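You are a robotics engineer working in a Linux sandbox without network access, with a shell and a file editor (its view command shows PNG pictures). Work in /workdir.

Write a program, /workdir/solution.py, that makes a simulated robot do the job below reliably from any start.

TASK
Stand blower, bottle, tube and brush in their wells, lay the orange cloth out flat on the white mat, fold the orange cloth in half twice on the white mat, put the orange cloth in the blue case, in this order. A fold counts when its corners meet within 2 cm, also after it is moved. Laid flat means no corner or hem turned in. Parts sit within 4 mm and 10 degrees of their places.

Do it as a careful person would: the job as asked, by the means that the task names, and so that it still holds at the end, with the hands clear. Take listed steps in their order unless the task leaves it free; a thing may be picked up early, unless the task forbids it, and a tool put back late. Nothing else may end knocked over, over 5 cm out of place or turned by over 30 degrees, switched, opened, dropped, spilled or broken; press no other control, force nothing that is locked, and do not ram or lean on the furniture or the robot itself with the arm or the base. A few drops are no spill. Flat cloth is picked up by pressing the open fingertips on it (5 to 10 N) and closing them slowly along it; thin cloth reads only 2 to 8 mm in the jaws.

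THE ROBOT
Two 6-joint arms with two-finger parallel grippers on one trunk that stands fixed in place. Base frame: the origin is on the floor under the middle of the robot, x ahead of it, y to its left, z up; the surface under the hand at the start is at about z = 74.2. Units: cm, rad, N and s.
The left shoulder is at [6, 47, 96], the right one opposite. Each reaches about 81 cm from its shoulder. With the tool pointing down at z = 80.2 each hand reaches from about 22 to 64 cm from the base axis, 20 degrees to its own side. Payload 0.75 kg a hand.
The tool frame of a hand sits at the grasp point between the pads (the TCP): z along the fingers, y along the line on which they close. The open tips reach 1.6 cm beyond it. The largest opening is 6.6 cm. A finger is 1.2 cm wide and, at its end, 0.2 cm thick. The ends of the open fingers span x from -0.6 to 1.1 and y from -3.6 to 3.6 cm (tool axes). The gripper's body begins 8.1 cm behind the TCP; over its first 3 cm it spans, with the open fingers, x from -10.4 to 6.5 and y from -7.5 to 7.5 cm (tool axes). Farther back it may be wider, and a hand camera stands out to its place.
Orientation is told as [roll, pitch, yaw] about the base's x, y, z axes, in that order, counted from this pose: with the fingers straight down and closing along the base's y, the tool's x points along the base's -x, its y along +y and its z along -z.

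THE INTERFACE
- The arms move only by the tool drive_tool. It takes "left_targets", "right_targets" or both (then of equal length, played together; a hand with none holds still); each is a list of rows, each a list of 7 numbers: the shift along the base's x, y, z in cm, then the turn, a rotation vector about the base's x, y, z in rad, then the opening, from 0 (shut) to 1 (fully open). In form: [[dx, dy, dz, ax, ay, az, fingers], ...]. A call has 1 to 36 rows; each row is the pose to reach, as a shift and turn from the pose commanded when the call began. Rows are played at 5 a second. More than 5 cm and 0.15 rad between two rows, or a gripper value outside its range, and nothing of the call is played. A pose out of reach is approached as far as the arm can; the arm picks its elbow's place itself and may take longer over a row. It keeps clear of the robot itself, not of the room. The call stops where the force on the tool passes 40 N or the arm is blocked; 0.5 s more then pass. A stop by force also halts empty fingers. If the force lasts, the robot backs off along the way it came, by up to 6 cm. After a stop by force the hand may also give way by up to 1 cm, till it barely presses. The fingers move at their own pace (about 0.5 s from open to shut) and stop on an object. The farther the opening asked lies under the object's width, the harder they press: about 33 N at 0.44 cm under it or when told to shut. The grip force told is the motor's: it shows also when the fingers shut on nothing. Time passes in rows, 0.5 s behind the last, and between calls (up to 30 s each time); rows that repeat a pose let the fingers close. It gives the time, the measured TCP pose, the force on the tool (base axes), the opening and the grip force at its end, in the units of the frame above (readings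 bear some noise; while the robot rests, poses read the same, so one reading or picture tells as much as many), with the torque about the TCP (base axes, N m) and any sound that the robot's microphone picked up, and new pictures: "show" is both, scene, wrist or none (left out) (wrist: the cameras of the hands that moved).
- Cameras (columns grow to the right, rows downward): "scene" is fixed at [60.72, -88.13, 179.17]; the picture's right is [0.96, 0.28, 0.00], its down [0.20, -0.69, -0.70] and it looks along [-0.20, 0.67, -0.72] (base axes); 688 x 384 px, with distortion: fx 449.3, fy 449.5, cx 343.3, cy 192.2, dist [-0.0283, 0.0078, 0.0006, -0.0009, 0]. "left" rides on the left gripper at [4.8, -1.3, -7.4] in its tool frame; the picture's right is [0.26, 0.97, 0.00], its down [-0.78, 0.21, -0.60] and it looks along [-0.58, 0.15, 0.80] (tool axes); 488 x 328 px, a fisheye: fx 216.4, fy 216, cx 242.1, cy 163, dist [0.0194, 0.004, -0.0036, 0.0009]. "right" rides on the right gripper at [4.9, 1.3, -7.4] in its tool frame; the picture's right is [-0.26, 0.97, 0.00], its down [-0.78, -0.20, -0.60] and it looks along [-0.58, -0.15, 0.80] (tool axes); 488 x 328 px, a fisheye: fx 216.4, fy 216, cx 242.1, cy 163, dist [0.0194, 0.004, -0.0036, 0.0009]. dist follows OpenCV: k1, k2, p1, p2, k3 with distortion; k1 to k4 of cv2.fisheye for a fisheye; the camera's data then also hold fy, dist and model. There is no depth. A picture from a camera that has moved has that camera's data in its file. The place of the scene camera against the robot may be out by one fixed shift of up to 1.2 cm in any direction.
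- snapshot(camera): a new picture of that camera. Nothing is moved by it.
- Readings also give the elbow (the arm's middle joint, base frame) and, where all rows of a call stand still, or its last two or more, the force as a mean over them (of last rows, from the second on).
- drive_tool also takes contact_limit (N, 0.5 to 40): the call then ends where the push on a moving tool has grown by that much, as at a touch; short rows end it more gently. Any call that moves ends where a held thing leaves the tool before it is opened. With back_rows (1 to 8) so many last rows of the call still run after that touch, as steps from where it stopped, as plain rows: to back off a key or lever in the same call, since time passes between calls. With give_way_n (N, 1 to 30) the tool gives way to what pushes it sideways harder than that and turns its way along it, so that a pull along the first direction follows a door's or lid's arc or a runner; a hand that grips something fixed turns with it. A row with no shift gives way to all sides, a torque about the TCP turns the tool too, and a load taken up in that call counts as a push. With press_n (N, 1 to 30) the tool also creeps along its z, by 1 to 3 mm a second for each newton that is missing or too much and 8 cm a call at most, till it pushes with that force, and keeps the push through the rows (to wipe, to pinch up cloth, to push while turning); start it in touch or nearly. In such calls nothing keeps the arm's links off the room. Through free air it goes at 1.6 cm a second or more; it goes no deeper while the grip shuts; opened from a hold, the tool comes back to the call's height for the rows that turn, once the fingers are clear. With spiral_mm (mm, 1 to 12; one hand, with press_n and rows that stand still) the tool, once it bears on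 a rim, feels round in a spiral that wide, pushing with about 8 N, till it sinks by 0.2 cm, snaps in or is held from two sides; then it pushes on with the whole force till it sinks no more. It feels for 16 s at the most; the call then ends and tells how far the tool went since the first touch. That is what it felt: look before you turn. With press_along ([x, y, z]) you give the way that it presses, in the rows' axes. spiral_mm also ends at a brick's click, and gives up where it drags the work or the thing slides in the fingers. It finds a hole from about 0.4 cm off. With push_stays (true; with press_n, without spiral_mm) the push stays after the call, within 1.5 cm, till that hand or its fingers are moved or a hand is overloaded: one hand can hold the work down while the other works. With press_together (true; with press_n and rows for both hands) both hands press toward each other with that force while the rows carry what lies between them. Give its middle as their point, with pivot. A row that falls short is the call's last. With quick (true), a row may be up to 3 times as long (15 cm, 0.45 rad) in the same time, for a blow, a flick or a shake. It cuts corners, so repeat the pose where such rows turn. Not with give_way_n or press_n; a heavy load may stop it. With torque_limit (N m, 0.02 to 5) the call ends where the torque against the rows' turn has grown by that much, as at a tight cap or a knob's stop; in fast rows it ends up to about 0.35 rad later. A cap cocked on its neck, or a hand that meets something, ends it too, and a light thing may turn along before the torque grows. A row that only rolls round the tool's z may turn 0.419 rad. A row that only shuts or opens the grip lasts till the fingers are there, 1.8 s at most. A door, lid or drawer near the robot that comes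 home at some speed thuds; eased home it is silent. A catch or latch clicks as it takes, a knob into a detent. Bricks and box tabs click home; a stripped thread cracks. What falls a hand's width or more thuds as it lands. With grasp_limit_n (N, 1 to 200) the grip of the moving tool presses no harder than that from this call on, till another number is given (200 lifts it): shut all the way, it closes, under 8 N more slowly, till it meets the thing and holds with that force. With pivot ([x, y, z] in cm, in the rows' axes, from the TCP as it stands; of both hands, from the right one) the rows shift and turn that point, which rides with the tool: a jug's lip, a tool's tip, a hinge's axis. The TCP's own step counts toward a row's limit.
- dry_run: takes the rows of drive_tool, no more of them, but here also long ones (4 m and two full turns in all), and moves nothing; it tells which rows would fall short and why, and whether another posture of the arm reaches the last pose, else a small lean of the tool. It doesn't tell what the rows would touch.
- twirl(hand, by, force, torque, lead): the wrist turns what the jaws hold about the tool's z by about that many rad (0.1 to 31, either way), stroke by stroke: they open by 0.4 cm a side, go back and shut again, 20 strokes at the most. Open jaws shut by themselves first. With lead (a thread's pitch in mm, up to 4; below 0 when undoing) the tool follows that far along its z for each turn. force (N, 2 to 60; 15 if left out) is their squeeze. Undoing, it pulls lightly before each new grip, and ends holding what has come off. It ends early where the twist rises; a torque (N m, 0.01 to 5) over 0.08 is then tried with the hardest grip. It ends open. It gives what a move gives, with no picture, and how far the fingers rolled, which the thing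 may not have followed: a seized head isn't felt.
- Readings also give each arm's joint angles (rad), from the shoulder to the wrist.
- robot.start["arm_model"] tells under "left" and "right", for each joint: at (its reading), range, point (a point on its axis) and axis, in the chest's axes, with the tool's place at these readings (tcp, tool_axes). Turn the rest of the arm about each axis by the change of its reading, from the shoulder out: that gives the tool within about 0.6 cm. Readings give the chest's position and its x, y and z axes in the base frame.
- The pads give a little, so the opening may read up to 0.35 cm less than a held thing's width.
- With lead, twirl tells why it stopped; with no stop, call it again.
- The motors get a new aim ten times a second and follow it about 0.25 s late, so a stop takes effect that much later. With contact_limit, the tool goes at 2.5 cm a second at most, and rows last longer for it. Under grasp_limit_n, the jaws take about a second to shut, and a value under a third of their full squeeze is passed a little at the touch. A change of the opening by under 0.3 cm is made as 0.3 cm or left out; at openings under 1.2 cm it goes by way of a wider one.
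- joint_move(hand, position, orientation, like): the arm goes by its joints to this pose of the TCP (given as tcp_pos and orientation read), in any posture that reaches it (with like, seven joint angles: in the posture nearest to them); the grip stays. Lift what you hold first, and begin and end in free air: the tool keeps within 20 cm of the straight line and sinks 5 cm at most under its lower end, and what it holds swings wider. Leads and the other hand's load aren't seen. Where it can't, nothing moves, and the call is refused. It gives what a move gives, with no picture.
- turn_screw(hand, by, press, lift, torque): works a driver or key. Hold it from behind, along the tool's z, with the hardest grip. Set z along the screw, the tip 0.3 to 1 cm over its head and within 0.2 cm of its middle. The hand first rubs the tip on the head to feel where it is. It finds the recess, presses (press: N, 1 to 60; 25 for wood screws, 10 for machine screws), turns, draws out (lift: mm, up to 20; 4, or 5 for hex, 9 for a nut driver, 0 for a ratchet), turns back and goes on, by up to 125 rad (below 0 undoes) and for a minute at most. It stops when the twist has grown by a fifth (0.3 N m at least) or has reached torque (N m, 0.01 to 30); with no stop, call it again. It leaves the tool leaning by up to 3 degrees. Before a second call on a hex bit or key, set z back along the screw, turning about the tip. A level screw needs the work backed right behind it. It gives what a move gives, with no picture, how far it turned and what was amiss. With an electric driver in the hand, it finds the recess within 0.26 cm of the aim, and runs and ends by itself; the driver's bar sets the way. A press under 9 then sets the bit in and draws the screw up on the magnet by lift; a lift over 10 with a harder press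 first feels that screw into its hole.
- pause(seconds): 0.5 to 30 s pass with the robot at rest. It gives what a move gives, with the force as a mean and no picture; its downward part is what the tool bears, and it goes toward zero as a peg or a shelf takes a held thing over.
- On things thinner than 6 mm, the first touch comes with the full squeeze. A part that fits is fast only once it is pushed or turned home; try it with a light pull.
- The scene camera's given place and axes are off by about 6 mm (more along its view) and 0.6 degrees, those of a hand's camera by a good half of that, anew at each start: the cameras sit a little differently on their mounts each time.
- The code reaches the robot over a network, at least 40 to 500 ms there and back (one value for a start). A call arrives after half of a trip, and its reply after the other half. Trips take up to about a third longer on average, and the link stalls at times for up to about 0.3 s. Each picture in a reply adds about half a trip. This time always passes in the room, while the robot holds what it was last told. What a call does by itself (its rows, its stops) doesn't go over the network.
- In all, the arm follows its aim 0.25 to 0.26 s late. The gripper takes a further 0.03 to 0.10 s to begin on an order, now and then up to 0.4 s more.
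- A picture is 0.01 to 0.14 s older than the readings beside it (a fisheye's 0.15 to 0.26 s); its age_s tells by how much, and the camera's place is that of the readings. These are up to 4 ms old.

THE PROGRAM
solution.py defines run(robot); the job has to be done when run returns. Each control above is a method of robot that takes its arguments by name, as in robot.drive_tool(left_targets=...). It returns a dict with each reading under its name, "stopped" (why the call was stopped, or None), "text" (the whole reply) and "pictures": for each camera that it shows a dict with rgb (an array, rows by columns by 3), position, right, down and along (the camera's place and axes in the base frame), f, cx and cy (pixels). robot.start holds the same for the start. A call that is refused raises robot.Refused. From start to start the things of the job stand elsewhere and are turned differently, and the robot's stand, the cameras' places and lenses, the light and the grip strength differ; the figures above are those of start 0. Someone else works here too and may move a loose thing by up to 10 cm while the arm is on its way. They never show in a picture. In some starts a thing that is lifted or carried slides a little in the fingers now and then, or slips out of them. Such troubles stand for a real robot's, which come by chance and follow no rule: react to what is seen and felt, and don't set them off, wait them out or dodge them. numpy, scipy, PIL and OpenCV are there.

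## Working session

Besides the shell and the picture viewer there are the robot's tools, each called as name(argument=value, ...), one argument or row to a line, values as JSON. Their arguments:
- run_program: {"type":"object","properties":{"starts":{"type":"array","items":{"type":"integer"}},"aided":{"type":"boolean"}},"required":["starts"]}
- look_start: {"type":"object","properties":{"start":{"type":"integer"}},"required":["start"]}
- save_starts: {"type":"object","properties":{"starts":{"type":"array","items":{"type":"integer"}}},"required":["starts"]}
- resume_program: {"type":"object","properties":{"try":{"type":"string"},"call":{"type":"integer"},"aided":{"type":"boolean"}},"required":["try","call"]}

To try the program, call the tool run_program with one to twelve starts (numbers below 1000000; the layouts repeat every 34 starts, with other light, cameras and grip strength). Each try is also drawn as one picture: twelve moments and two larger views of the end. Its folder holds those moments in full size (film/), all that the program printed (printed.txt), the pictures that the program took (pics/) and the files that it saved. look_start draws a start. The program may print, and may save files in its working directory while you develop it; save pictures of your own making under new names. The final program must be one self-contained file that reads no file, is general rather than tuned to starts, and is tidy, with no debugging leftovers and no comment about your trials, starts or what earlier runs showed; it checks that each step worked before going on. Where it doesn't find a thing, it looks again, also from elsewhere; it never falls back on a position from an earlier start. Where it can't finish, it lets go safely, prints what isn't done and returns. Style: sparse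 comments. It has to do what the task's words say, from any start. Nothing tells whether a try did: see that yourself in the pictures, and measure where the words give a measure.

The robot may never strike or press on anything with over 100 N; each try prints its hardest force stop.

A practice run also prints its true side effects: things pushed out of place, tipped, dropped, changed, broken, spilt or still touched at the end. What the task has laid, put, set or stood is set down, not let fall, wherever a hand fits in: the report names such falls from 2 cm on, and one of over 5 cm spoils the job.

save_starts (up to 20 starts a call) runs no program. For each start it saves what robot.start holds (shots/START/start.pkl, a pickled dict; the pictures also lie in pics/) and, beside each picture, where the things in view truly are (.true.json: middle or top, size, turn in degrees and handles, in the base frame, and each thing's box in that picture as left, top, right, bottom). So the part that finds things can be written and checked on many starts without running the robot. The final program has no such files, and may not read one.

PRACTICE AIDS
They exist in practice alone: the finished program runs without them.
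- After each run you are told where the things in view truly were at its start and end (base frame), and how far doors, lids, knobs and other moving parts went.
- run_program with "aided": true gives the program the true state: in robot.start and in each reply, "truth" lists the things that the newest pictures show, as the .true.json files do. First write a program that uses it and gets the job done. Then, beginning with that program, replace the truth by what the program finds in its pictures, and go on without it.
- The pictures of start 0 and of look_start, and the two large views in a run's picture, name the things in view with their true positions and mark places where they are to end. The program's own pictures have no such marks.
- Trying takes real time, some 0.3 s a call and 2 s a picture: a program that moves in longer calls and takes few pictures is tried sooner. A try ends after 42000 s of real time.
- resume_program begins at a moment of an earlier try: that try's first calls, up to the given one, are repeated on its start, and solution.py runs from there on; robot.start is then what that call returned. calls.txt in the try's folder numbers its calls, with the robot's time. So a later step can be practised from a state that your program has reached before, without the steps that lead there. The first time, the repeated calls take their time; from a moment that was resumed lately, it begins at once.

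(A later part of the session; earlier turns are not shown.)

View /workdir/v/a.png

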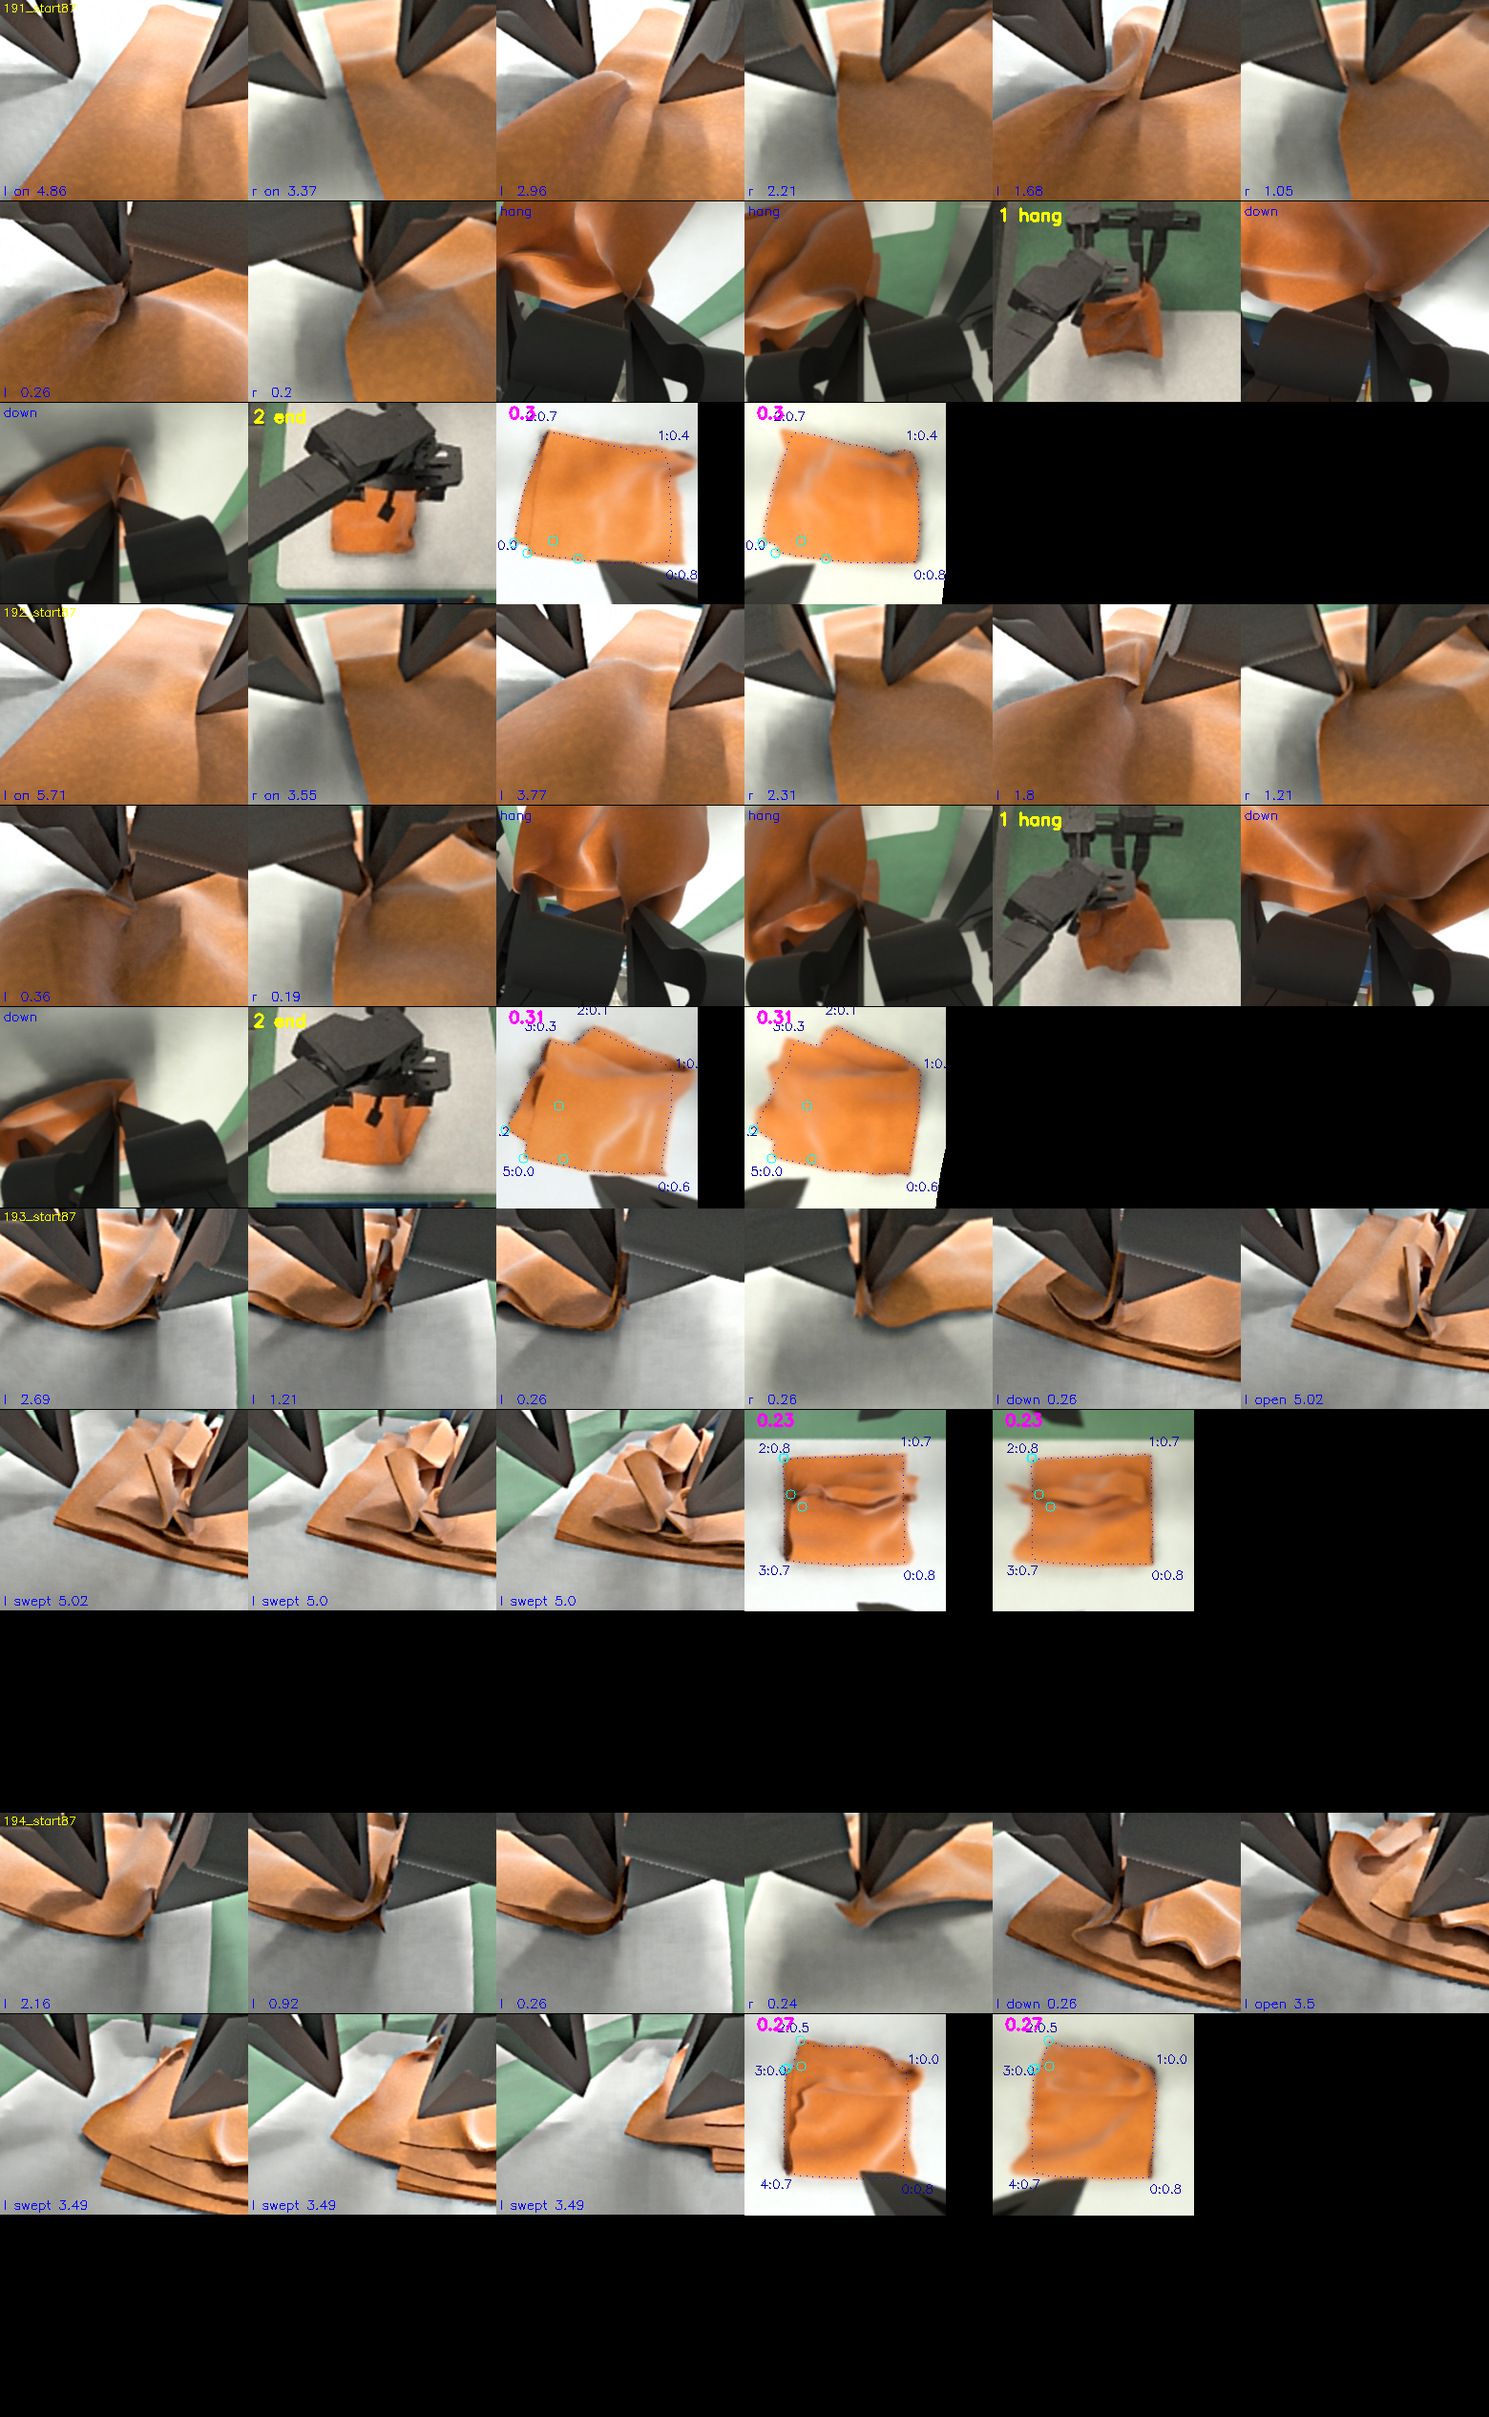

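```bash
cd /workdir && cat > show.sh <<'E'
#!/bin/bash
cd /workdir; f=""
python3 -c "
from PIL import Image; Image.new('RGB',(8,8)).save('v/a.png')"
for r in "$@"; do d=$(ls -d runs/${r}*|head -1); echo == $d; grep -vE "^SEEN [1-9]|^SEEN 0 [0-9]|closing|pinched mid|STEP|shape|true mid|^ *[~^]+$" $d/log.txt | grep -E "${G:-.}" | sed -E 's/ own .*//; s/ top [0-9.]* .*$//' | cut -c1-190; [ -f $d/sheet.png ] && f="$f $d/sheet.png"; done
[ -n "$f" ] && python3 mont.py 1 ${S:-1} $f
E
python3 - <<'E'
s=open('/workdir/e79.py').read()
i=s.index('def under')
s='''def turn(c,o,angle=-np.pi/2,r=11,press=4,grow=1.0,goal=(-3,-3),off=5,n=24):
    nr,fr,fl,nl=o.quad(); m=(nr+fr+fl+nl)/4; v=unit(fl+nl-fr-nr); u=np.cross(v,UP); G=c.mat.point(*goal)
    path={a:[m+s*(G-m)+rot(s*angle*UP)@(a.side*(r+s*grow)*v-np.sign(angle)*a.side*off*u) for s in np.linspace(0,1,n)] for a in c.arms}
    grips={a:Grip(P[0],bearing(P[0]-a.shoulder)+np.pi/2,0.0) for a,P in path.items()}
    assert all(c.can_take(a,g) for a,g in grips.items())
    log('gap',min(arms_gap({a:a.radial_hand(path[a][i]) for a in grips}) for i in range(n)))
    c.hover(grips); c.touch_down(grips,press)
    c.follow({a:[a.radial_hand(at_height(p,a.tip[2])) for p in P[1:]] for a,P in path.items()},press_n=press,press_along=[0,0,-1]); tell(c,'turned')
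    c.lift_off(grips); c.cloth_at=G
'''+s[i:]
open('/workdir/e79.py','w').write(s)
E
cat mont.py | head -12; ./build.sh e79.py; echo '[{"turn":1}]' > queue.json
```

```text
import sys,cv2,numpy as np
cols=int(sys.argv[1]); sc=float(sys.argv[2])
ims=[]
for f in sys.argv[3:]:
    im=cv2.imread(f); im=cv2.resize(im,None,fx=sc,fy=sc,interpolation=cv2.INTER_CUBIC if sc>1 else cv2.INTER_AREA); cv2.putText(im,'/'.join(f.split('/')[1::2]),(3,12),0,.4,(0,255,255),1); ims.append(im)
H=max(i.shape[0] for i in ims); W=max(i.shape[1] for i in ims)
ims=[cv2.copyMakeBorder(i,0,H-i.shape[0],0,W-i.shape[1],0) for i in ims]
while len(ims)%cols: ims.append(ims[0]*0)
cv2.imwrite('v/a.png',np.vstack([np.hstack(ims[i:i+cols]) for i in range(0,len(ims),cols)]))
```

resume_program(
  try="118_start87",
  call=366,
  aided=true,
)

```text
start 87: the program ran to its end; ended at 588 s after 9 calls; force stops 0; side effects: ck cloth is still touched; picture: runs/208_start87/film.png
truly, at the start (base frame, cm): black air blower middle [51.4, 39.2, 79.4], turned -174.0 degrees; white spray bottle middle [42.5, 44.8, 79.1], turned 87.0 degrees; yellow swab tube middle [43.1, 33.6, 78.2], turned -69.0 degrees; red keyboard brush middle [61.8, 29.5, 78.6], turned -78.0 degrees; orange cloth middle [31.5, 41.8, 76.1], its own corners [[27.1, 40.1, 74.1], [35.9, 37.2, 74.1], [32.4, 35.3, 82.7], [29.9, 56.0, 74.3]], 22% lying open; white mat top [43.5, 6.0, 74.2], turned -90.0 degrees; blue case top [37.0, -27.5, 74.4], turned -90.0 degrees; blue case middle [40.2, -27.5, 75.5], turned -90.0 degrees
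truly, at the end (base frame, cm): black air blower middle [51.6, -19.5, 79.8], turned 100.0 degrees; white spray bottle middle [51.5, -25.9, 79.5], turned 16.0 degrees; yellow swab tube middle [51.6, -31.3, 78.6], turned -112.0 degrees; red keyboard brush middle [51.6, -36.1, 79.0], turned -122.0 degrees; orange cloth middle [39.1, 9.1, 74.4], its own corners [[32.2, 23.5, 74.3], [32.5, 23.8, 74.4], [32.3, -5.6, 75.0], [32.3, -5.6, 74.4]], 50% lying open; white mat top [43.5, 6.0, 74.2], turned -90.0 degrees; blue case top [37.0, -27.5, 74.4], turned -90.0 degrees; blue case middle [40.2, -27.5, 75.5], turned -90.0 degrees
FAILED OutOfReach('the left hand cannot reach [59. -1. 75.]')
```

```bash
cd /workdir && ./show.sh 208
```

```text
== runs/208_start87
SEEN 0 VARIANT {'turn': 1}
gap -4.05
  down [ 0.19 -0.16 -0.14 74.44  8.7 ] [ 0.16  0.05  0.23 74.37  9.4 ]
NEAR arms -4.06 run record body turn
FAILED 587.8 ^^^^^^^^^^^^^^^^^^^^^^^^^^^^^^^^^^^^^^^^^^^^^^^^^^^^^^^^^^^^^^^^^^^^^^^^^^^^^^^^^^^^^^^^^^
  File "solution.py", line 2400, in follow
    return f0(self,paths,*a,**k)
  File "solution.py", line 596, in follow
    plans = {arm: arm.rows([path[i] for i in part], openings[arm][part], 3 if options.get("quick") else 1)
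  File "solution.py", line 547, in rows
    raise OutOfReach(f"the {self.name} hand cannot reach {np.round(p)}")
<run_path>.OutOfReach: the left hand cannot reach [59. -1. 75.]
```

View /workdir/v/a.png

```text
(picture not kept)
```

```bash
cd /workdir && python3 - <<'E'
s=open('/workdir/e79.py').read()
s=s.replace("c.cloth_at=c.mat.point(-4,3); o=c.see_cloth(32); turn(c,o,-1.65,goal=(4.5,-3));","""c.outline=o=Outline([c.look(a) for a in c.arms],c.mat.point(-3,-3)); L=c.left; p=o.centre+[9,0,0]; G={L:Grip(p,bearing(p-L.shoulder)+np.pi/2,0.)}; c.can_take(L,G[L]); c.wary=False; c.hover(G); c.touch_down(G,4)
            c.follow({L:[L.radial_hand(L.tip+[x,0,0]) for x in np.linspace(.5,6.5,10)]},press_n=4,press_along=[0,0,-1]); c.lift_off(G); c.cloth_at=c.mat.point(4,-3);""")
open('/workdir/e79.py','w').write(s)
E
./build.sh e79.py; echo '[{"turn":1}]' > queue.json
```

```text
(no output)
```

resume_program(
  try="147_start87",
  call=380,
  aided=true,
)

```text
start 87: the program ran to its end; ended at 619 s after 13 calls; force stops 0; side effects: none; picture: runs/209_start87/film.png
truly, at the start (base frame, cm): black air blower middle [51.4, 39.2, 79.4], turned -174.0 degrees; white spray bottle middle [42.5, 44.8, 79.1], turned 87.0 degrees; yellow swab tube middle [43.1, 33.6, 78.2], turned -69.0 degrees; red keyboard brush middle [61.8, 29.5, 78.6], turned -78.0 degrees; orange cloth middle [31.5, 41.8, 76.1], its own corners [[27.1, 40.1, 74.1], [35.9, 37.2, 74.1], [32.4, 35.3, 82.7], [29.9, 56.0, 74.3]], 22% lying open; white mat top [43.5, 6.0, 74.2], turned -90.0 degrees; blue case top [37.0, -27.5, 74.4], turned -90.0 degrees; blue case middle [40.2, -27.5, 75.5], turned -90.0 degrees
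truly, at the end (base frame, cm): black air blower middle [51.6, -19.5, 79.8], turned 100.0 degrees; white spray bottle middle [51.5, -25.9, 79.5], turned 16.0 degrees; yellow swab tube middle [51.6, -31.3, 78.6], turned -112.0 degrees; red keyboard brush middle [51.6, -36.1, 79.0], turned -122.0 degrees; orange cloth middle [47.4, 1.7, 74.4], its own corners [[61.9, 8.3, 74.3], [62.1, 8.0, 74.4], [32.6, 8.9, 75.2], [32.6, 8.9, 74.5]], 50% lying open; white mat top [43.5, 6.0, 74.2], turned -90.0 degrees; blue case top [37.0, -27.5, 74.4], turned -90.0 degrees; blue case middle [40.2, -27.5, 75.5], turned -90.0 degrees
FAILED AssertionError()
```

```bash
cd /workdir && ./show.sh 209
```

```text
== runs/209_start87
SEEN 0 VARIANT {'turn': 1}
  down [ 0.14 -0.02  0.11 74.56  6.  ]
CALL [13] [[32.84 -5.26 74.2 ]
 [62.41 -6.49 74.2 ]
 [62.36  7.8  74.2 ]
 [32.84  8.78 74.2 ]]
FAILED 618.3 Traceback (most recent call last):
  File "solution.py", line 2402, in record
    try: body(c)
  File "solution.py", line 2738, in body
    efold(c,o,**V)
  File "solution.py", line 2706, in efold
    wr=flap+1; g=Grip(nr+ins*across+(flap-wr/2)*way,B+np.pi,wr,wr/2*way,lean*across,-.06); assert c.can_take(R,g)
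AssertionError
```

View /workdir/v/a.png

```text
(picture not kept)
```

```bash
cd /workdir && cat > t24.py <<'E'
from lib import *
exec(open('e79.py').read())
c=restore(Job,None,'runs/116_start87/packed'); L,R=c.arms
nr=np.array([32.8,-5.3,74.2]); across=np.array([0,1.,0]); way=np.array([1.,0,0])
for lean in (.5,.6,.66,.7):
    g=Grip(nr+2*across+.85*way,np.pi,3.7,1.85*way,lean*across,-.06); print(lean,c.can_take(R,g),c.room(g.pose),R.inverse(*g.pose))
for lean in (.6,.8,.95):
  rp=R.hand(nr+3.1*across+2.7*way+5.5*UP,np.pi,lean*across); print(lean,R.inverse(*rp))
  for b in (0,-.35,-.55):
    print('  ',b,[[round(arms_gap({L:under(nr+s*across+2.2*way+.3*UP,b,.8,5,r),R:rp}),1) for r in (-.5,0,.5)] for s in (5.5,6.5,8)], c.room(under(nr+7*across+2.2*way+.3*UP,b,.8,5,0)))
E
python3 t24.py | sed 's/np.float64//g'
```

```text
0.5 True 2.3373778518284922 [ 0.88  0.67  1.74  0.82  0.45 -1.39]
0.6 True 1.2972069734001082 [ 0.85  0.67  1.8   1.17  0.42 -1.75]
0.66 False 0.6599710668533305 [ 0.83  0.68  1.83  1.38  0.44 -1.97]
0.7 False 0.23108566141624465 [ 0.82  0.68  1.85  1.51  0.46 -2.11]
0.6 [ 0.83  0.59  1.71  0.89  0.53 -1.45]
   0 [[(0.5), (0.6), (-1.3)], [(1.0), (0.8), (-0.5)], [(1.9), (1.4), (0.9)]] 0.8909992534325752
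   -0.35 [[(1.3), (1.5), (0.8)], [(2.0), (2.3), (1.7)], [(3.1), (3.6), (3.0)]] -0.22474236998750996
   -0.55 [[(1.7), (1.8), (2.2)], [(2.5), (2.6), (3.1)], [(3.7), (4.0), (4.5)]] -0.22474236998750996
0.8 [ 0.78  0.59  1.82  1.46  0.54 -2.04]
   0 [[(0.6), (0.0), (-0.1)], [(1.2), (0.6), (0.9)], [(2.4), (1.7), (2.0)]] 0.8909992534325752
   -0.35 [[(1.5), (1.8), (2.2)], [(2.2), (2.6), (3.1)], [(3.4), (3.9), (4.4)]] -0.22474236998750996
   -0.55 [[(2.0), (2.1), (2.9)], [(2.7), (3.0), (3.8)], [(4.0), (4.3), (5.2)]] -0.22474236998750996
0.95 [ 0.74  0.63  1.88  1.79  0.65 -2.39]
   0 [[(0.7), (0.1), (1.1)], [(1.4), (0.9), (2.1)], [(2.5), (2.2), (2.7)]] 0.8909992534325752
   -0.35 [[(1.6), (1.9), (2.9)], [(2.4), (2.8), (3.8)], [(3.6), (4.2), (5.0)]] -0.22474236998750996
   -0.55 [[(2.1), (2.3), (3.1)], [(2.9), (3.2), (4.0)], [(4.1), (4.5), (5.5)]] -0.22474236998750996
```

```bash
cd /workdir && sed -i 's/ins=2.0,lean=.7/ins=2.0,lean=.6/' e79.py && ./build.sh e79.py; echo '[{}]' > queue.json
```

```text
(no output)
```

resume_program(
  try="209_start87",
  call=393,
  aided=true,
)

```text
start 87: the program ran to its end; ended at 660 s after 32 calls; force stops 0; side effects: none; picture: runs/210_start87/film.png
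truly, at the start (base frame, cm): black air blower middle [51.4, 39.2, 79.4], turned -174.0 degrees; white spray bottle middle [42.5, 44.8, 79.1], turned 87.0 degrees; yellow swab tube middle [43.1, 33.6, 78.2], turned -69.0 degrees; red keyboard brush middle [61.8, 29.5, 78.6], turned -78.0 degrees; orange cloth middle [31.5, 41.8, 76.1], its own corners [[27.1, 40.1, 74.1], [35.9, 37.2, 74.1], [32.4, 35.3, 82.7], [29.9, 56.0, 74.3]], 22% lying open; white mat top [43.5, 6.0, 74.2], turned -90.0 degrees; blue case top [37.0, -27.5, 74.4], turned -90.0 degrees; blue case middle [40.2, -27.5, 75.5], turned -90.0 degrees
truly, at the end (base frame, cm): black air blower middle [51.6, -19.5, 79.8], turned 100.0 degrees; white spray bottle middle [51.5, -25.9, 79.5], turned 16.0 degrees; yellow swab tube middle [51.6, -31.3, 78.6], turned -112.0 degrees; red keyboard brush middle [51.6, -36.1, 79.0], turned -122.0 degrees; orange cloth middle [56.2, 1.8, 74.7], its own corners [[63.6, 7.5, 74.3], [63.8, 7.2, 74.3], [64.7, 6.9, 74.2], [64.6, 7.1, 74.8]], 26% lying open; white mat top [43.5, 6.0, 74.2], turned -90.0 degrees; blue case top [37.0, -27.5, 74.4], turned -90.0 degrees; blue case middle [40.2, -27.5, 75.5], turned -90.0 degrees
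```

```bash
cd /workdir && ./show.sh 210
```

```text
== runs/210_start87
SEEN 0 VARIANT {}
  down [-0.1   0.03 -3.77 74.75  8.  ]
  at 0     0:(18.0 1.8 0.1) 1:(18.1 1.5 0.2) 2:(-11.5 2.4 1.1) 3:(-11.5 2.3 0.2) max 29.6 [5.19, 0.19] R (-8.6 -9.1 0.6) L (-9.5 3.8 17.8)
  lifted   0:(18.0 1.8 0.1) 1:(18.1 1.5 0.2) 2:(-11.4 2.7 1.5) 3:(-11.5 2.6 0.2) max 29.6 [5.19, 0.19] R (-8.9 -8.4 4.8) L (-10.5 -2.1 6.9)
gap 2.01
  in       0:(18.0 1.8 0.1) 1:(18.1 1.5 0.2) 2:(-11.3 2.8 1.5) 3:(-11.5 2.6 0.3) max 29.6 [5.08, 0.19] R (-8.9 -8.4 4.8) L (-7.0 -5.7 2.0)
  mid      0:(18.0 1.8 0.1) 1:(18.1 1.5 0.2) 2:(-10.9 3.0 2.2) 3:(-10.8 3.2 1.4) max 29.1 [5.08, 0.19] R (-8.8 -8.3 4.8) L (-7.1 -2.1 2.1)
  slid     0:(18.0 1.8 0.1) 1:(18.1 1.5 0.2) 2:(-10.4 2.2 3.4) 3:(-10.5 2.8 2.5) max 28.7 [5.08, 0.19] R (-8.5 -9.1 2.5) L (-7.2 0.2 2.1)
  shut     0:(17.8 2.0 0.1) 1:(17.8 1.7 0.2) 2:(-10.8 2.0 3.9) 3:(-10.6 2.6 3.4) max 28.9 [0.24, 0.19] R (-8.5 -9.1 2.5) L (-8.7 0.8 1.1)
TRY held [-0.09  0.14 -3.31  0.48 -0.27 -3.28] 0.71
 
  down     0:(19.3 1.6 0.1) 1:(19.5 1.3 0.2) 2:(15.7 1.9 4.2) 3:(15.4 2.2 4.0) max 5.7 [0.24, 0.19] R (15.7 -9.5 1.7) L (16.3 -0.1 1.8)
NEAR items 1.86 run record body efold
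  open     0:(20.1 1.4 0.1) 1:(20.3 1.2 0.3) 2:(18.8 0.9 4.0) 3:(18.7 0.7 4.4) max 4.6 [3.54, 3.54] R (17.4 -9.7 1.7) L (18.0 0.2 1.8)
NEAR items 0.08 run record body efold
NEAR items 0.63 body efold lift_off move
  FOLDED   0:(20.1 1.5 0.1) 1:(20.3 1.2 0.1) 2:(21.2 0.9 0.0) 3:(21.1 1.1 0.6) max 1.3 [3.54, 3.54] R (20.1 -10.1 8.6) L (20.4 -0.0 8.6)
  sides [14.59 14.39 14.77 14.26] [0.65 0.08 0.59 0.38] 0.21 208.78
```

View /workdir/v/a.png

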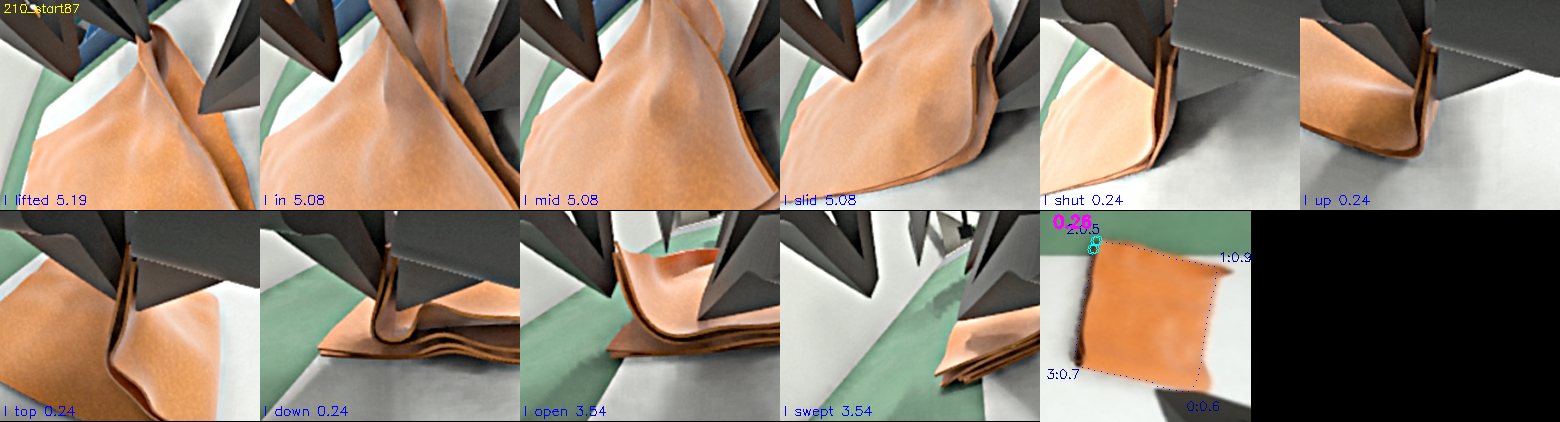

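```bash
cd /workdir && ls runs/210_start87/pics | head -30 | tr '\n' ' '; f=$(ls runs/210_start87/pics/*left.png); set -- $f; python3 mont.py 3 1 $8 $9 ${10}; sed -n '/def corner_near/,/^    def [a-z_]*(.*):$/p;/def held_corner/,/^    def [a-z_]*(.*):$/p' src_bak13/*.py; sed -n '/^class Grid/,/^class /p' src/a_core.py | head -32; grep -n "    def " src/a_core.py | head -16
```

```text
443_right.json 443_right.png 444_left.json 444_left.png 445_right.json 445_right.png 454_left.json 454_left.png 456_left.json 456_left.png 458_left.json 458_left.png 460_left.json 460_left.png 462_left.json 462_left.png 464_left.json 464_left.png 466_left.json 466_left.png 468_left.json 468_left.png 470_left.json 470_left.png 472_left.json 472_left.png 475_left.json 475_left.png 476_right.json 476_right.png     def corner_near(self, point, outward, half):
        """The outermost point of the cloth on the mat near this place, as the right hand sees it."""
        view, grid = self.look(self.right), Grid(point, half, 0.08)
        cloth = grid.xy[ndimage.binary_opening(is_orange(grid.draw(view, view.colours(), MAT_Z + 0.15)), iterations=2)]
        if len(cloth) < 100:
            raise Lost("the cloth's corner is not in sight")
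        reach = cloth @ outward[:2]
        corner = at_height(cloth[reach > reach.max() - 0.3].mean(0), MAT_Z) + 0.3 * outward
        corner_note(self, view, grid, corner)  #D
        return corner

    def held_corner(self):
    def held_corner(self):
        """How far the corners stand out beside the right hand's fingertips, and lie back from them."""
        view = self.look(self.right)
        p, R = view.tool
        in_jaws = view.placed((view.p - p - R @ TIP) @ R[:, [2, 0, 1]], R[:, [2, 0, 1]].T @ view.R)
        column, row = in_jaws.project(np.zeros(3))
        rows, columns = np.nonzero(ndimage.binary_opening(is_orange(view.colours())))
        near = (rows > row - 28) & (rows < row + 45) & (columns > column - 110)
        outermost = near & (columns < np.min(columns[near], initial=999) + 4)
        if not outermost.any():
            return np.zeros(2)
        ahead, beside, _ = in_jaws.on_plane([columns[outermost].mean() - 2, rows[outermost].mean()], -0.27)
        return np.array([beside, -ahead])

    def slip_out(self, back, rise=0.0):
class Grid:
    """A top view of a level plane; rows run along x and columns along y."""

    def __init__(self, centre, half, step):
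        half = np.broadcast_to(half, 2)
        self.step = step
        self.origin = np.asarray(centre[:2], float) - half
        self.shape = tuple(int(round(2 * h / step)) + 1 for h in half)
        self.xy = self.origin + step * np.stack(np.indices(self.shape), -1)

    def draw(self, view, image, z):
        return sample(image, view.project(at_height(self.xy, z)))

    def cell(self, xy):
        return (np.asarray(xy)[..., :2] - self.origin) / self.step


# ---------------------------------------------------------------- the mat as a landmark

class Mat:
124:    def __init__(self, picture):
135:    def placed(self, p, R):
140:    def project(self, points):
155:    def rays(self, uv):
171:    def on_plane(self, uv, z):
175:    def colours(self, blur=0.7):
181:    def across(self, points, tangents, reach):
189:    def edges(self, points, outward, colours, reach):
211:    def __init__(self, centre, half, step):
218:    def draw(self, view, image, z):
221:    def cell(self, xy):
228:    def __init__(self, centre, yaw):
236:    def point(self, x, y, z=0.0):
239:    def local(self, points):
242:    def ground(self, points):
245:    def on_table(self, points, margin=0.0):
```

View /workdir/v/a.png

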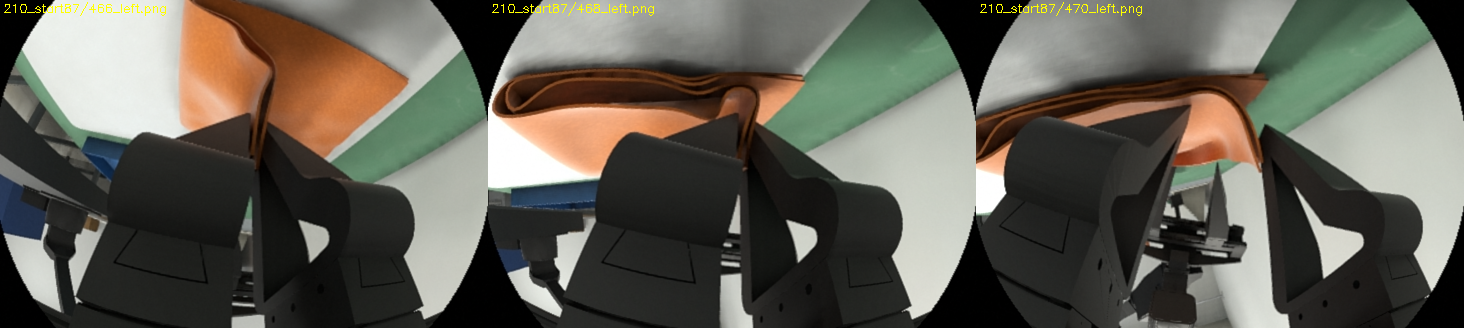

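```bash
cd /workdir && cat > e80.py <<'E'
def under(point,b,pitch,w,roll=0):
    S=attitude(b,pitch,roll-np.pi/2); return point-S@(TIP-[0,w/2,0]),S
def corner_near(c,arm,point,outward,half=5):
    view,grid=c.look(arm),Grid(point,half,0.08)
    cloth=grid.xy[ndimage.binary_opening(is_orange(grid.draw(view,view.colours(),MAT_Z+0.2)),iterations=2)]
    reach=cloth@outward[:2]
    return at_height(cloth[reach>reach.max()-0.3].mean(0),MAT_Z)+0.2*outward
def efold(c,o,flap=2.7,ins=1.7,lean=.6,lift=6,gate=4.3,deep=2.0,stop=2.0,b=-.35,pitch=.8,w=5.,z=.3,down=2.2,low=1.7,apex=8.5,over=3.3,short=4.2,opening=3.5,sweep=3,end=.5,err=(0,0),back=6):
    L,R=c.arms; nr,fr,fl,nl=Q=corners_of(o); across=unit(nl-nr); way=np.cross(across,UP); B=bearing(way); width=(nl-nr)@across; nr=nr+[*err,0]
    wr=flap+1; g=Grip(nr+ins*across+(flap-wr/2)*way,B+np.pi,wr,wr/2*way,lean*across,-.06); assert c.can_take(R,g)
    def U(s,d,z,w=w): return under(nr+s*across+d*way+z*UP,B+b,pitch,w)
    c.wary=False; c.move({R:[R.raised(g.pose,10)],L:[U(16,0,14)]},{L:w/6.6},step=3); c.touch_down({R:g},5,.45); staged(c,{R:g},5,200,(0,),6,arms=[])
    P=at_height(R.tip,MAT_Z); rp=lambda z,y=0: R.hand(P+z*UP+y*across,g.closing,lean*across)
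    c.move({R:[rp(lift,1.1)],L:[U(ins+gate+3,-1,5)]},step=1.5)
    c.go(L,U(ins+gate,-.5,z+.7),U(ins+gate,deep+.3,z),step=.8); near(c,'in',L)
    c.go(L,U(ins+gate+3.5,deep,z),step=.8)
    c.move({R:[rp(down)],L:[U(width-stop,deep,z)]},step=.6); near(c,'slid',L)
    c.follow({L:[U(width-stop,deep,z+.5*(1-s),s*w) for s in np.linspace(1,0,7)[1:]]},{L:0.},rest=3,grasp_limit_n=200)
    span=(L.tip-R.tip)@across; X,Y=c.mat.R.T[:2]; m=at_height((L.tip+R.tip)/2,MAT_Z)
    G={a:Grip(a.tip,(1-a.side)*np.pi/2,4.,lean=-end*a.side*Y) for a in c.arms}; leans={a:g.lean for a,g in G.items()}
    m1=m-back*X+2*Y
    c.move({a:[a.hand(p+a.side*span/2*Y+3*UP,h.closing,h.lean) for p in (m,m1)] for a,h in G.items()},step=1.5); tell(c,'back')
    H=(cc(c)[2:]-L.tip)@L.pose[1]; log('TRY held',H.ravel(),norm(H[0]-H[1]),span)
    c.draw({a:[(m1+a.side*span/2*Y+x*X+zz*UP,h.closing) for x,zz in ((5,apex-1),(9,apex),(13,apex-.5))] for a,h in G.items()},step=1.2,leans=leans); tell(c,'top_'); near(c,'top',L)
    F={a:corner_near(c,a,m1+27*X+7.3*a.side*Y,unit(X+a.side*Y)) for a in G}; log('  seen',*[c.mat.local(f) for f in F.values()])
    fa=unit(F[L]-F[R]); way=np.cross(fa,UP); T={L:F[L]-1.5*fa-short*way}; T[R]=T[L]-span*fa+.4*way
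    c.draw({a:[(T[a]-.4*way+over*UP,h.closing),(T[a]+low*UP,h.closing)] for a,h in G.items()},step=1,leans=leans); tell(c,'down_'); near(c,'down',L)
    c.follow({a:[trail(a,T[a]+low*UP,g,opening*s,way) for s in np.linspace(0,1,6)[1:]] for a,g in G.items()},dict.fromkeys(G,opening/6.6),grasp_limit_n=200); tell(c,'open')
    c.follow({a:[trail(a,T[a]+x*way+(low+.6*min(x,1))*UP,g,opening,way) for x in np.linspace(0,sweep,6)[1:]] for a,g in G.items()}); near(c,'swept',L)
    c.lift_off(G); tell(c,'FOLDED'); c.cloth_at=(F[L]+F[R])/2-7*way
    o=c.see_cloth(27); SNAPS.extend([draw_note(NOTES[-1],k,210,12,o) for k in (0,)]); sheet(SNAPS,'sheet.png',6); log('  sides',o.sides(),*o.dents(),o.area)
def run(robot):
    e=Exp(robot,'/workdir/runs/116_start87/packed'); V.update(popq()); log('SEEN 0 VARIANT',V)
    def body(c):
        c.outline=o=Outline([c.look(a) for a in c.arms],c.mat.point(4,-3))
        efold(c,o,**V)
    record(e.c,robot,body)
E
./build.sh e80.py; echo '[{},{"err":[-0.4,0.4]},{"err":[0.4,-0.4]}]' > queue.json
```

```text
(no output)
```

resume_program(
  try="209_start87",
  call=393,
  aided=true,
)

```text
start 87: the program ran to its end; ended at 660 s after 29 calls; force stops 0; side effects: none; picture: runs/211_start87/film.png
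truly, at the start (base frame, cm): black air blower middle [51.4, 39.2, 79.4], turned -174.0 degrees; white spray bottle middle [42.5, 44.8, 79.1], turned 87.0 degrees; yellow swab tube middle [43.1, 33.6, 78.2], turned -69.0 degrees; red keyboard brush middle [61.8, 29.5, 78.6], turned -78.0 degrees; orange cloth middle [31.5, 41.8, 76.1], its own corners [[27.1, 40.1, 74.1], [35.9, 37.2, 74.1], [32.4, 35.3, 82.7], [29.9, 56.0, 74.3]], 22% lying open; white mat top [43.5, 6.0, 74.2], turned -90.0 degrees; blue case top [37.0, -27.5, 74.4], turned -90.0 degrees; blue case middle [40.2, -27.5, 75.5], turned -90.0 degrees
truly, at the end (base frame, cm): black air blower middle [51.6, -19.5, 79.8], turned 100.0 degrees; white spray bottle middle [51.5, -25.9, 79.5], turned 16.0 degrees; yellow swab tube middle [51.6, -31.3, 78.6], turned -112.0 degrees; red keyboard brush middle [51.6, -36.1, 79.0], turned -122.0 degrees; orange cloth middle [47.1, 2.9, 74.9], its own corners [[55.5, 8.3, 74.3], [53.4, 10.6, 74.3], [52.4, 10.9, 75.9], [40.9, 0.4, 76.7]], 26% lying open; white mat top [43.5, 6.0, 74.2], turned -90.0 degrees; blue case top [37.0, -27.5, 74.4], turned -90.0 degrees; blue case middle [40.2, -27.5, 75.5], turned -90.0 degrees
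```

resume_program(
  try="209_start87",
  call=393,
  aided=true,
)

```text
start 87: the program ran to its end; ended at 660 s after 29 calls; force stops 0; side effects: none; picture: runs/212_start87/film.png
truly, at the start (base frame, cm): black air blower middle [51.4, 39.2, 79.4], turned -174.0 degrees; white spray bottle middle [42.5, 44.8, 79.1], turned 87.0 degrees; yellow swab tube middle [43.1, 33.6, 78.2], turned -69.0 degrees; red keyboard brush middle [61.8, 29.5, 78.6], turned -78.0 degrees; orange cloth middle [31.5, 41.8, 76.1], its own corners [[27.1, 40.1, 74.1], [35.9, 37.2, 74.1], [32.4, 35.3, 82.7], [29.9, 56.0, 74.3]], 22% lying open; white mat top [43.5, 6.0, 74.2], turned -90.0 degrees; blue case top [37.0, -27.5, 74.4], turned -90.0 degrees; blue case middle [40.2, -27.5, 75.5], turned -90.0 degrees
truly, at the end (base frame, cm): black air blower middle [51.6, -19.5, 79.8], turned 100.0 degrees; white spray bottle middle [51.5, -25.9, 79.5], turned 16.0 degrees; yellow swab tube middle [51.6, -31.3, 78.6], turned -112.0 degrees; red keyboard brush middle [51.6, -36.1, 79.0], turned -122.0 degrees; orange cloth middle [47.2, 4.3, 74.6], its own corners [[54.5, 11.1, 74.3], [54.6, 10.9, 74.4], [54.4, 10.7, 74.6], [53.5, 11.4, 75.0]], 26% lying open; white mat top [43.5, 6.0, 74.2], turned -90.0 degrees; blue case top [37.0, -27.5, 74.4], turned -90.0 degrees; blue case middle [40.2, -27.5, 75.5], turned -90.0 degrees
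```

resume_program(
  try="209_start87",
  call=393,
  aided=true,
)

```text
start 87: the program ran to its end; ended at 660 s after 29 calls; force stops 0; side effects: none; picture: runs/213_start87/film.png
truly, at the start (base frame, cm): black air blower middle [51.4, 39.2, 79.4], turned -174.0 degrees; white spray bottle middle [42.5, 44.8, 79.1], turned 87.0 degrees; yellow swab tube middle [43.1, 33.6, 78.2], turned -69.0 degrees; red keyboard brush middle [61.8, 29.5, 78.6], turned -78.0 degrees; orange cloth middle [31.5, 41.8, 76.1], its own corners [[27.1, 40.1, 74.1], [35.9, 37.2, 74.1], [32.4, 35.3, 82.7], [29.9, 56.0, 74.3]], 22% lying open; white mat top [43.5, 6.0, 74.2], turned -90.0 degrees; blue case top [37.0, -27.5, 74.4], turned -90.0 degrees; blue case middle [40.2, -27.5, 75.5], turned -90.0 degrees
truly, at the end (base frame, cm): black air blower middle [51.6, -19.5, 79.8], turned 100.0 degrees; white spray bottle middle [51.5, -25.9, 79.5], turned 16.0 degrees; yellow swab tube middle [51.6, -31.3, 78.6], turned -112.0 degrees; red keyboard brush middle [51.6, -36.1, 79.0], turned -122.0 degrees; orange cloth middle [48.4, 1.5, 74.8], its own corners [[56.1, 7.9, 74.3], [55.6, 8.0, 74.5], [55.3, 8.2, 74.5], [43.6, 1.2, 76.2]], 26% lying open; white mat top [43.5, 6.0, 74.2], turned -90.0 degrees; blue case top [37.0, -27.5, 74.4], turned -90.0 degrees; blue case middle [40.2, -27.5, 75.5], turned -90.0 degrees
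```

```bash
cd /workdir && G='VAR|TRY|top_|seen|down_|FOLD|NEAR|FAIL|Err|STOP|sides' ./show.sh 211 212 213
```

```text
== runs/211_start87
SEEN 0 VARIANT {}
TRY held [ 0.86 -0.15 -1.39  1.85 -2.27  1.92] 4.06 9.94
  top_     0:(12.0 2.3 0.1) 1:(9.8 4.6 0.1) 2:(-2.4 4.3 8.7) 3:(-11.7 -3.8 0.1) max 24.5 [0.24, 0.27] R (-2.2 -7.3 7.8) L (-2.2 2.7 8.0)
  seen [10.33  4.14] [12.45 -9.08]
  down_    0:(12.0 2.3 0.1) 1:(9.9 4.6 0.1) 2:(6.3 3.6 2.4) 3:(-3.8 -5.1 2.4) max 17.6 [0.24, 0.27] R (8.7 -7.6 2.0) L (6.4 2.0 1.6)
  FOLDED   0:(12.0 2.3 0.1) 1:(9.9 4.6 0.1) 2:(8.9 4.9 1.7) 3:(-2.6 -5.6 2.5) max 16.8 [3.47, 3.54] R (12.8 -7.7 7.4) L (11.2 2.5 7.8)
  sides [14.17 15.34 15.39 13.87] [0.17 0.33 2.41 0.8 ] 1.13 209.93
== runs/212_start87
SEEN 0 VARIANT {'err': [-0.4, 0.4]}
TRY held [ 0.38  0.14 -2.57  1.2  -0.16 -2.34] 0.9 9.86
  top_     0:(11.0 5.1 0.1) 1:(11.1 4.9 0.3) 2:(-2.5 4.7 10.0) 3:(-2.8 5.4 9.4) max 16.7 [0.24, 0.19] R (-2.5 -6.8 7.7) L (-2.7 3.1 7.8)
  seen [11.26  5.06] [11.75 -9.24]
  down_    0:(11.0 5.1 0.1) 1:(11.2 4.9 0.2) 2:(7.5 5.0 4.2) 3:(7.2 5.6 3.6) max 5.4 [0.26, 0.19] R (8.1 -6.1 2.0) L (7.4 3.4 2.1)
  FOLDED   0:(11.0 5.1 0.1) 1:(11.1 4.9 0.2) 2:(10.9 4.7 0.4) 3:(10.0 5.4 0.8) max 1.3 [3.5, 3.45] R (12.4 -6.8 7.4) L (11.9 3.6 7.7)
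  sides [14.99 14.83 14.98 14.68] [0.41 0.2  0.62 0.56] 0.32 218.93
== runs/213_start87
SEEN 0 VARIANT {'err': [0.4, -0.4]}
TRY held [ 0.09 -0.   -1.98  2.08 -1.69  1.84] 4.62 9.86
  top_     0:(12.6 1.9 0.1) 1:(12.1 2.0 0.3) 2:(-1.7 3.4 9.7) 3:(-10.6 -3.7 0.1) max 23.9 [0.19, 0.29] R (-1.8 -7.5 7.9) L (-1.7 2.4 8.0)
  seen [12.6   1.96] [ 12.84 -12.04]
  down_    0:(12.6 1.9 0.1) 1:(12.1 2.0 0.3) 2:(8.6 1.4 3.4) 3:(-1.9 -3.5 3.0) max 15.7 [0.19, 0.31] R (9.1 -9.2 2.0) L (8.6 0.3 1.7)
  FOLDED   0:(12.6 1.9 0.1) 1:(12.1 2.0 0.3) 2:(11.8 2.2 0.3) 3:(0.1 -4.8 2.0) max 14.3 [3.52, 3.49] R (13.3 -9.8 7.1) L (13.1 0.4 7.9)
  sides [14.48 14.55 14.53 14.65] [0.57 0.75 0.34 0.48] 0.31 210.07
```

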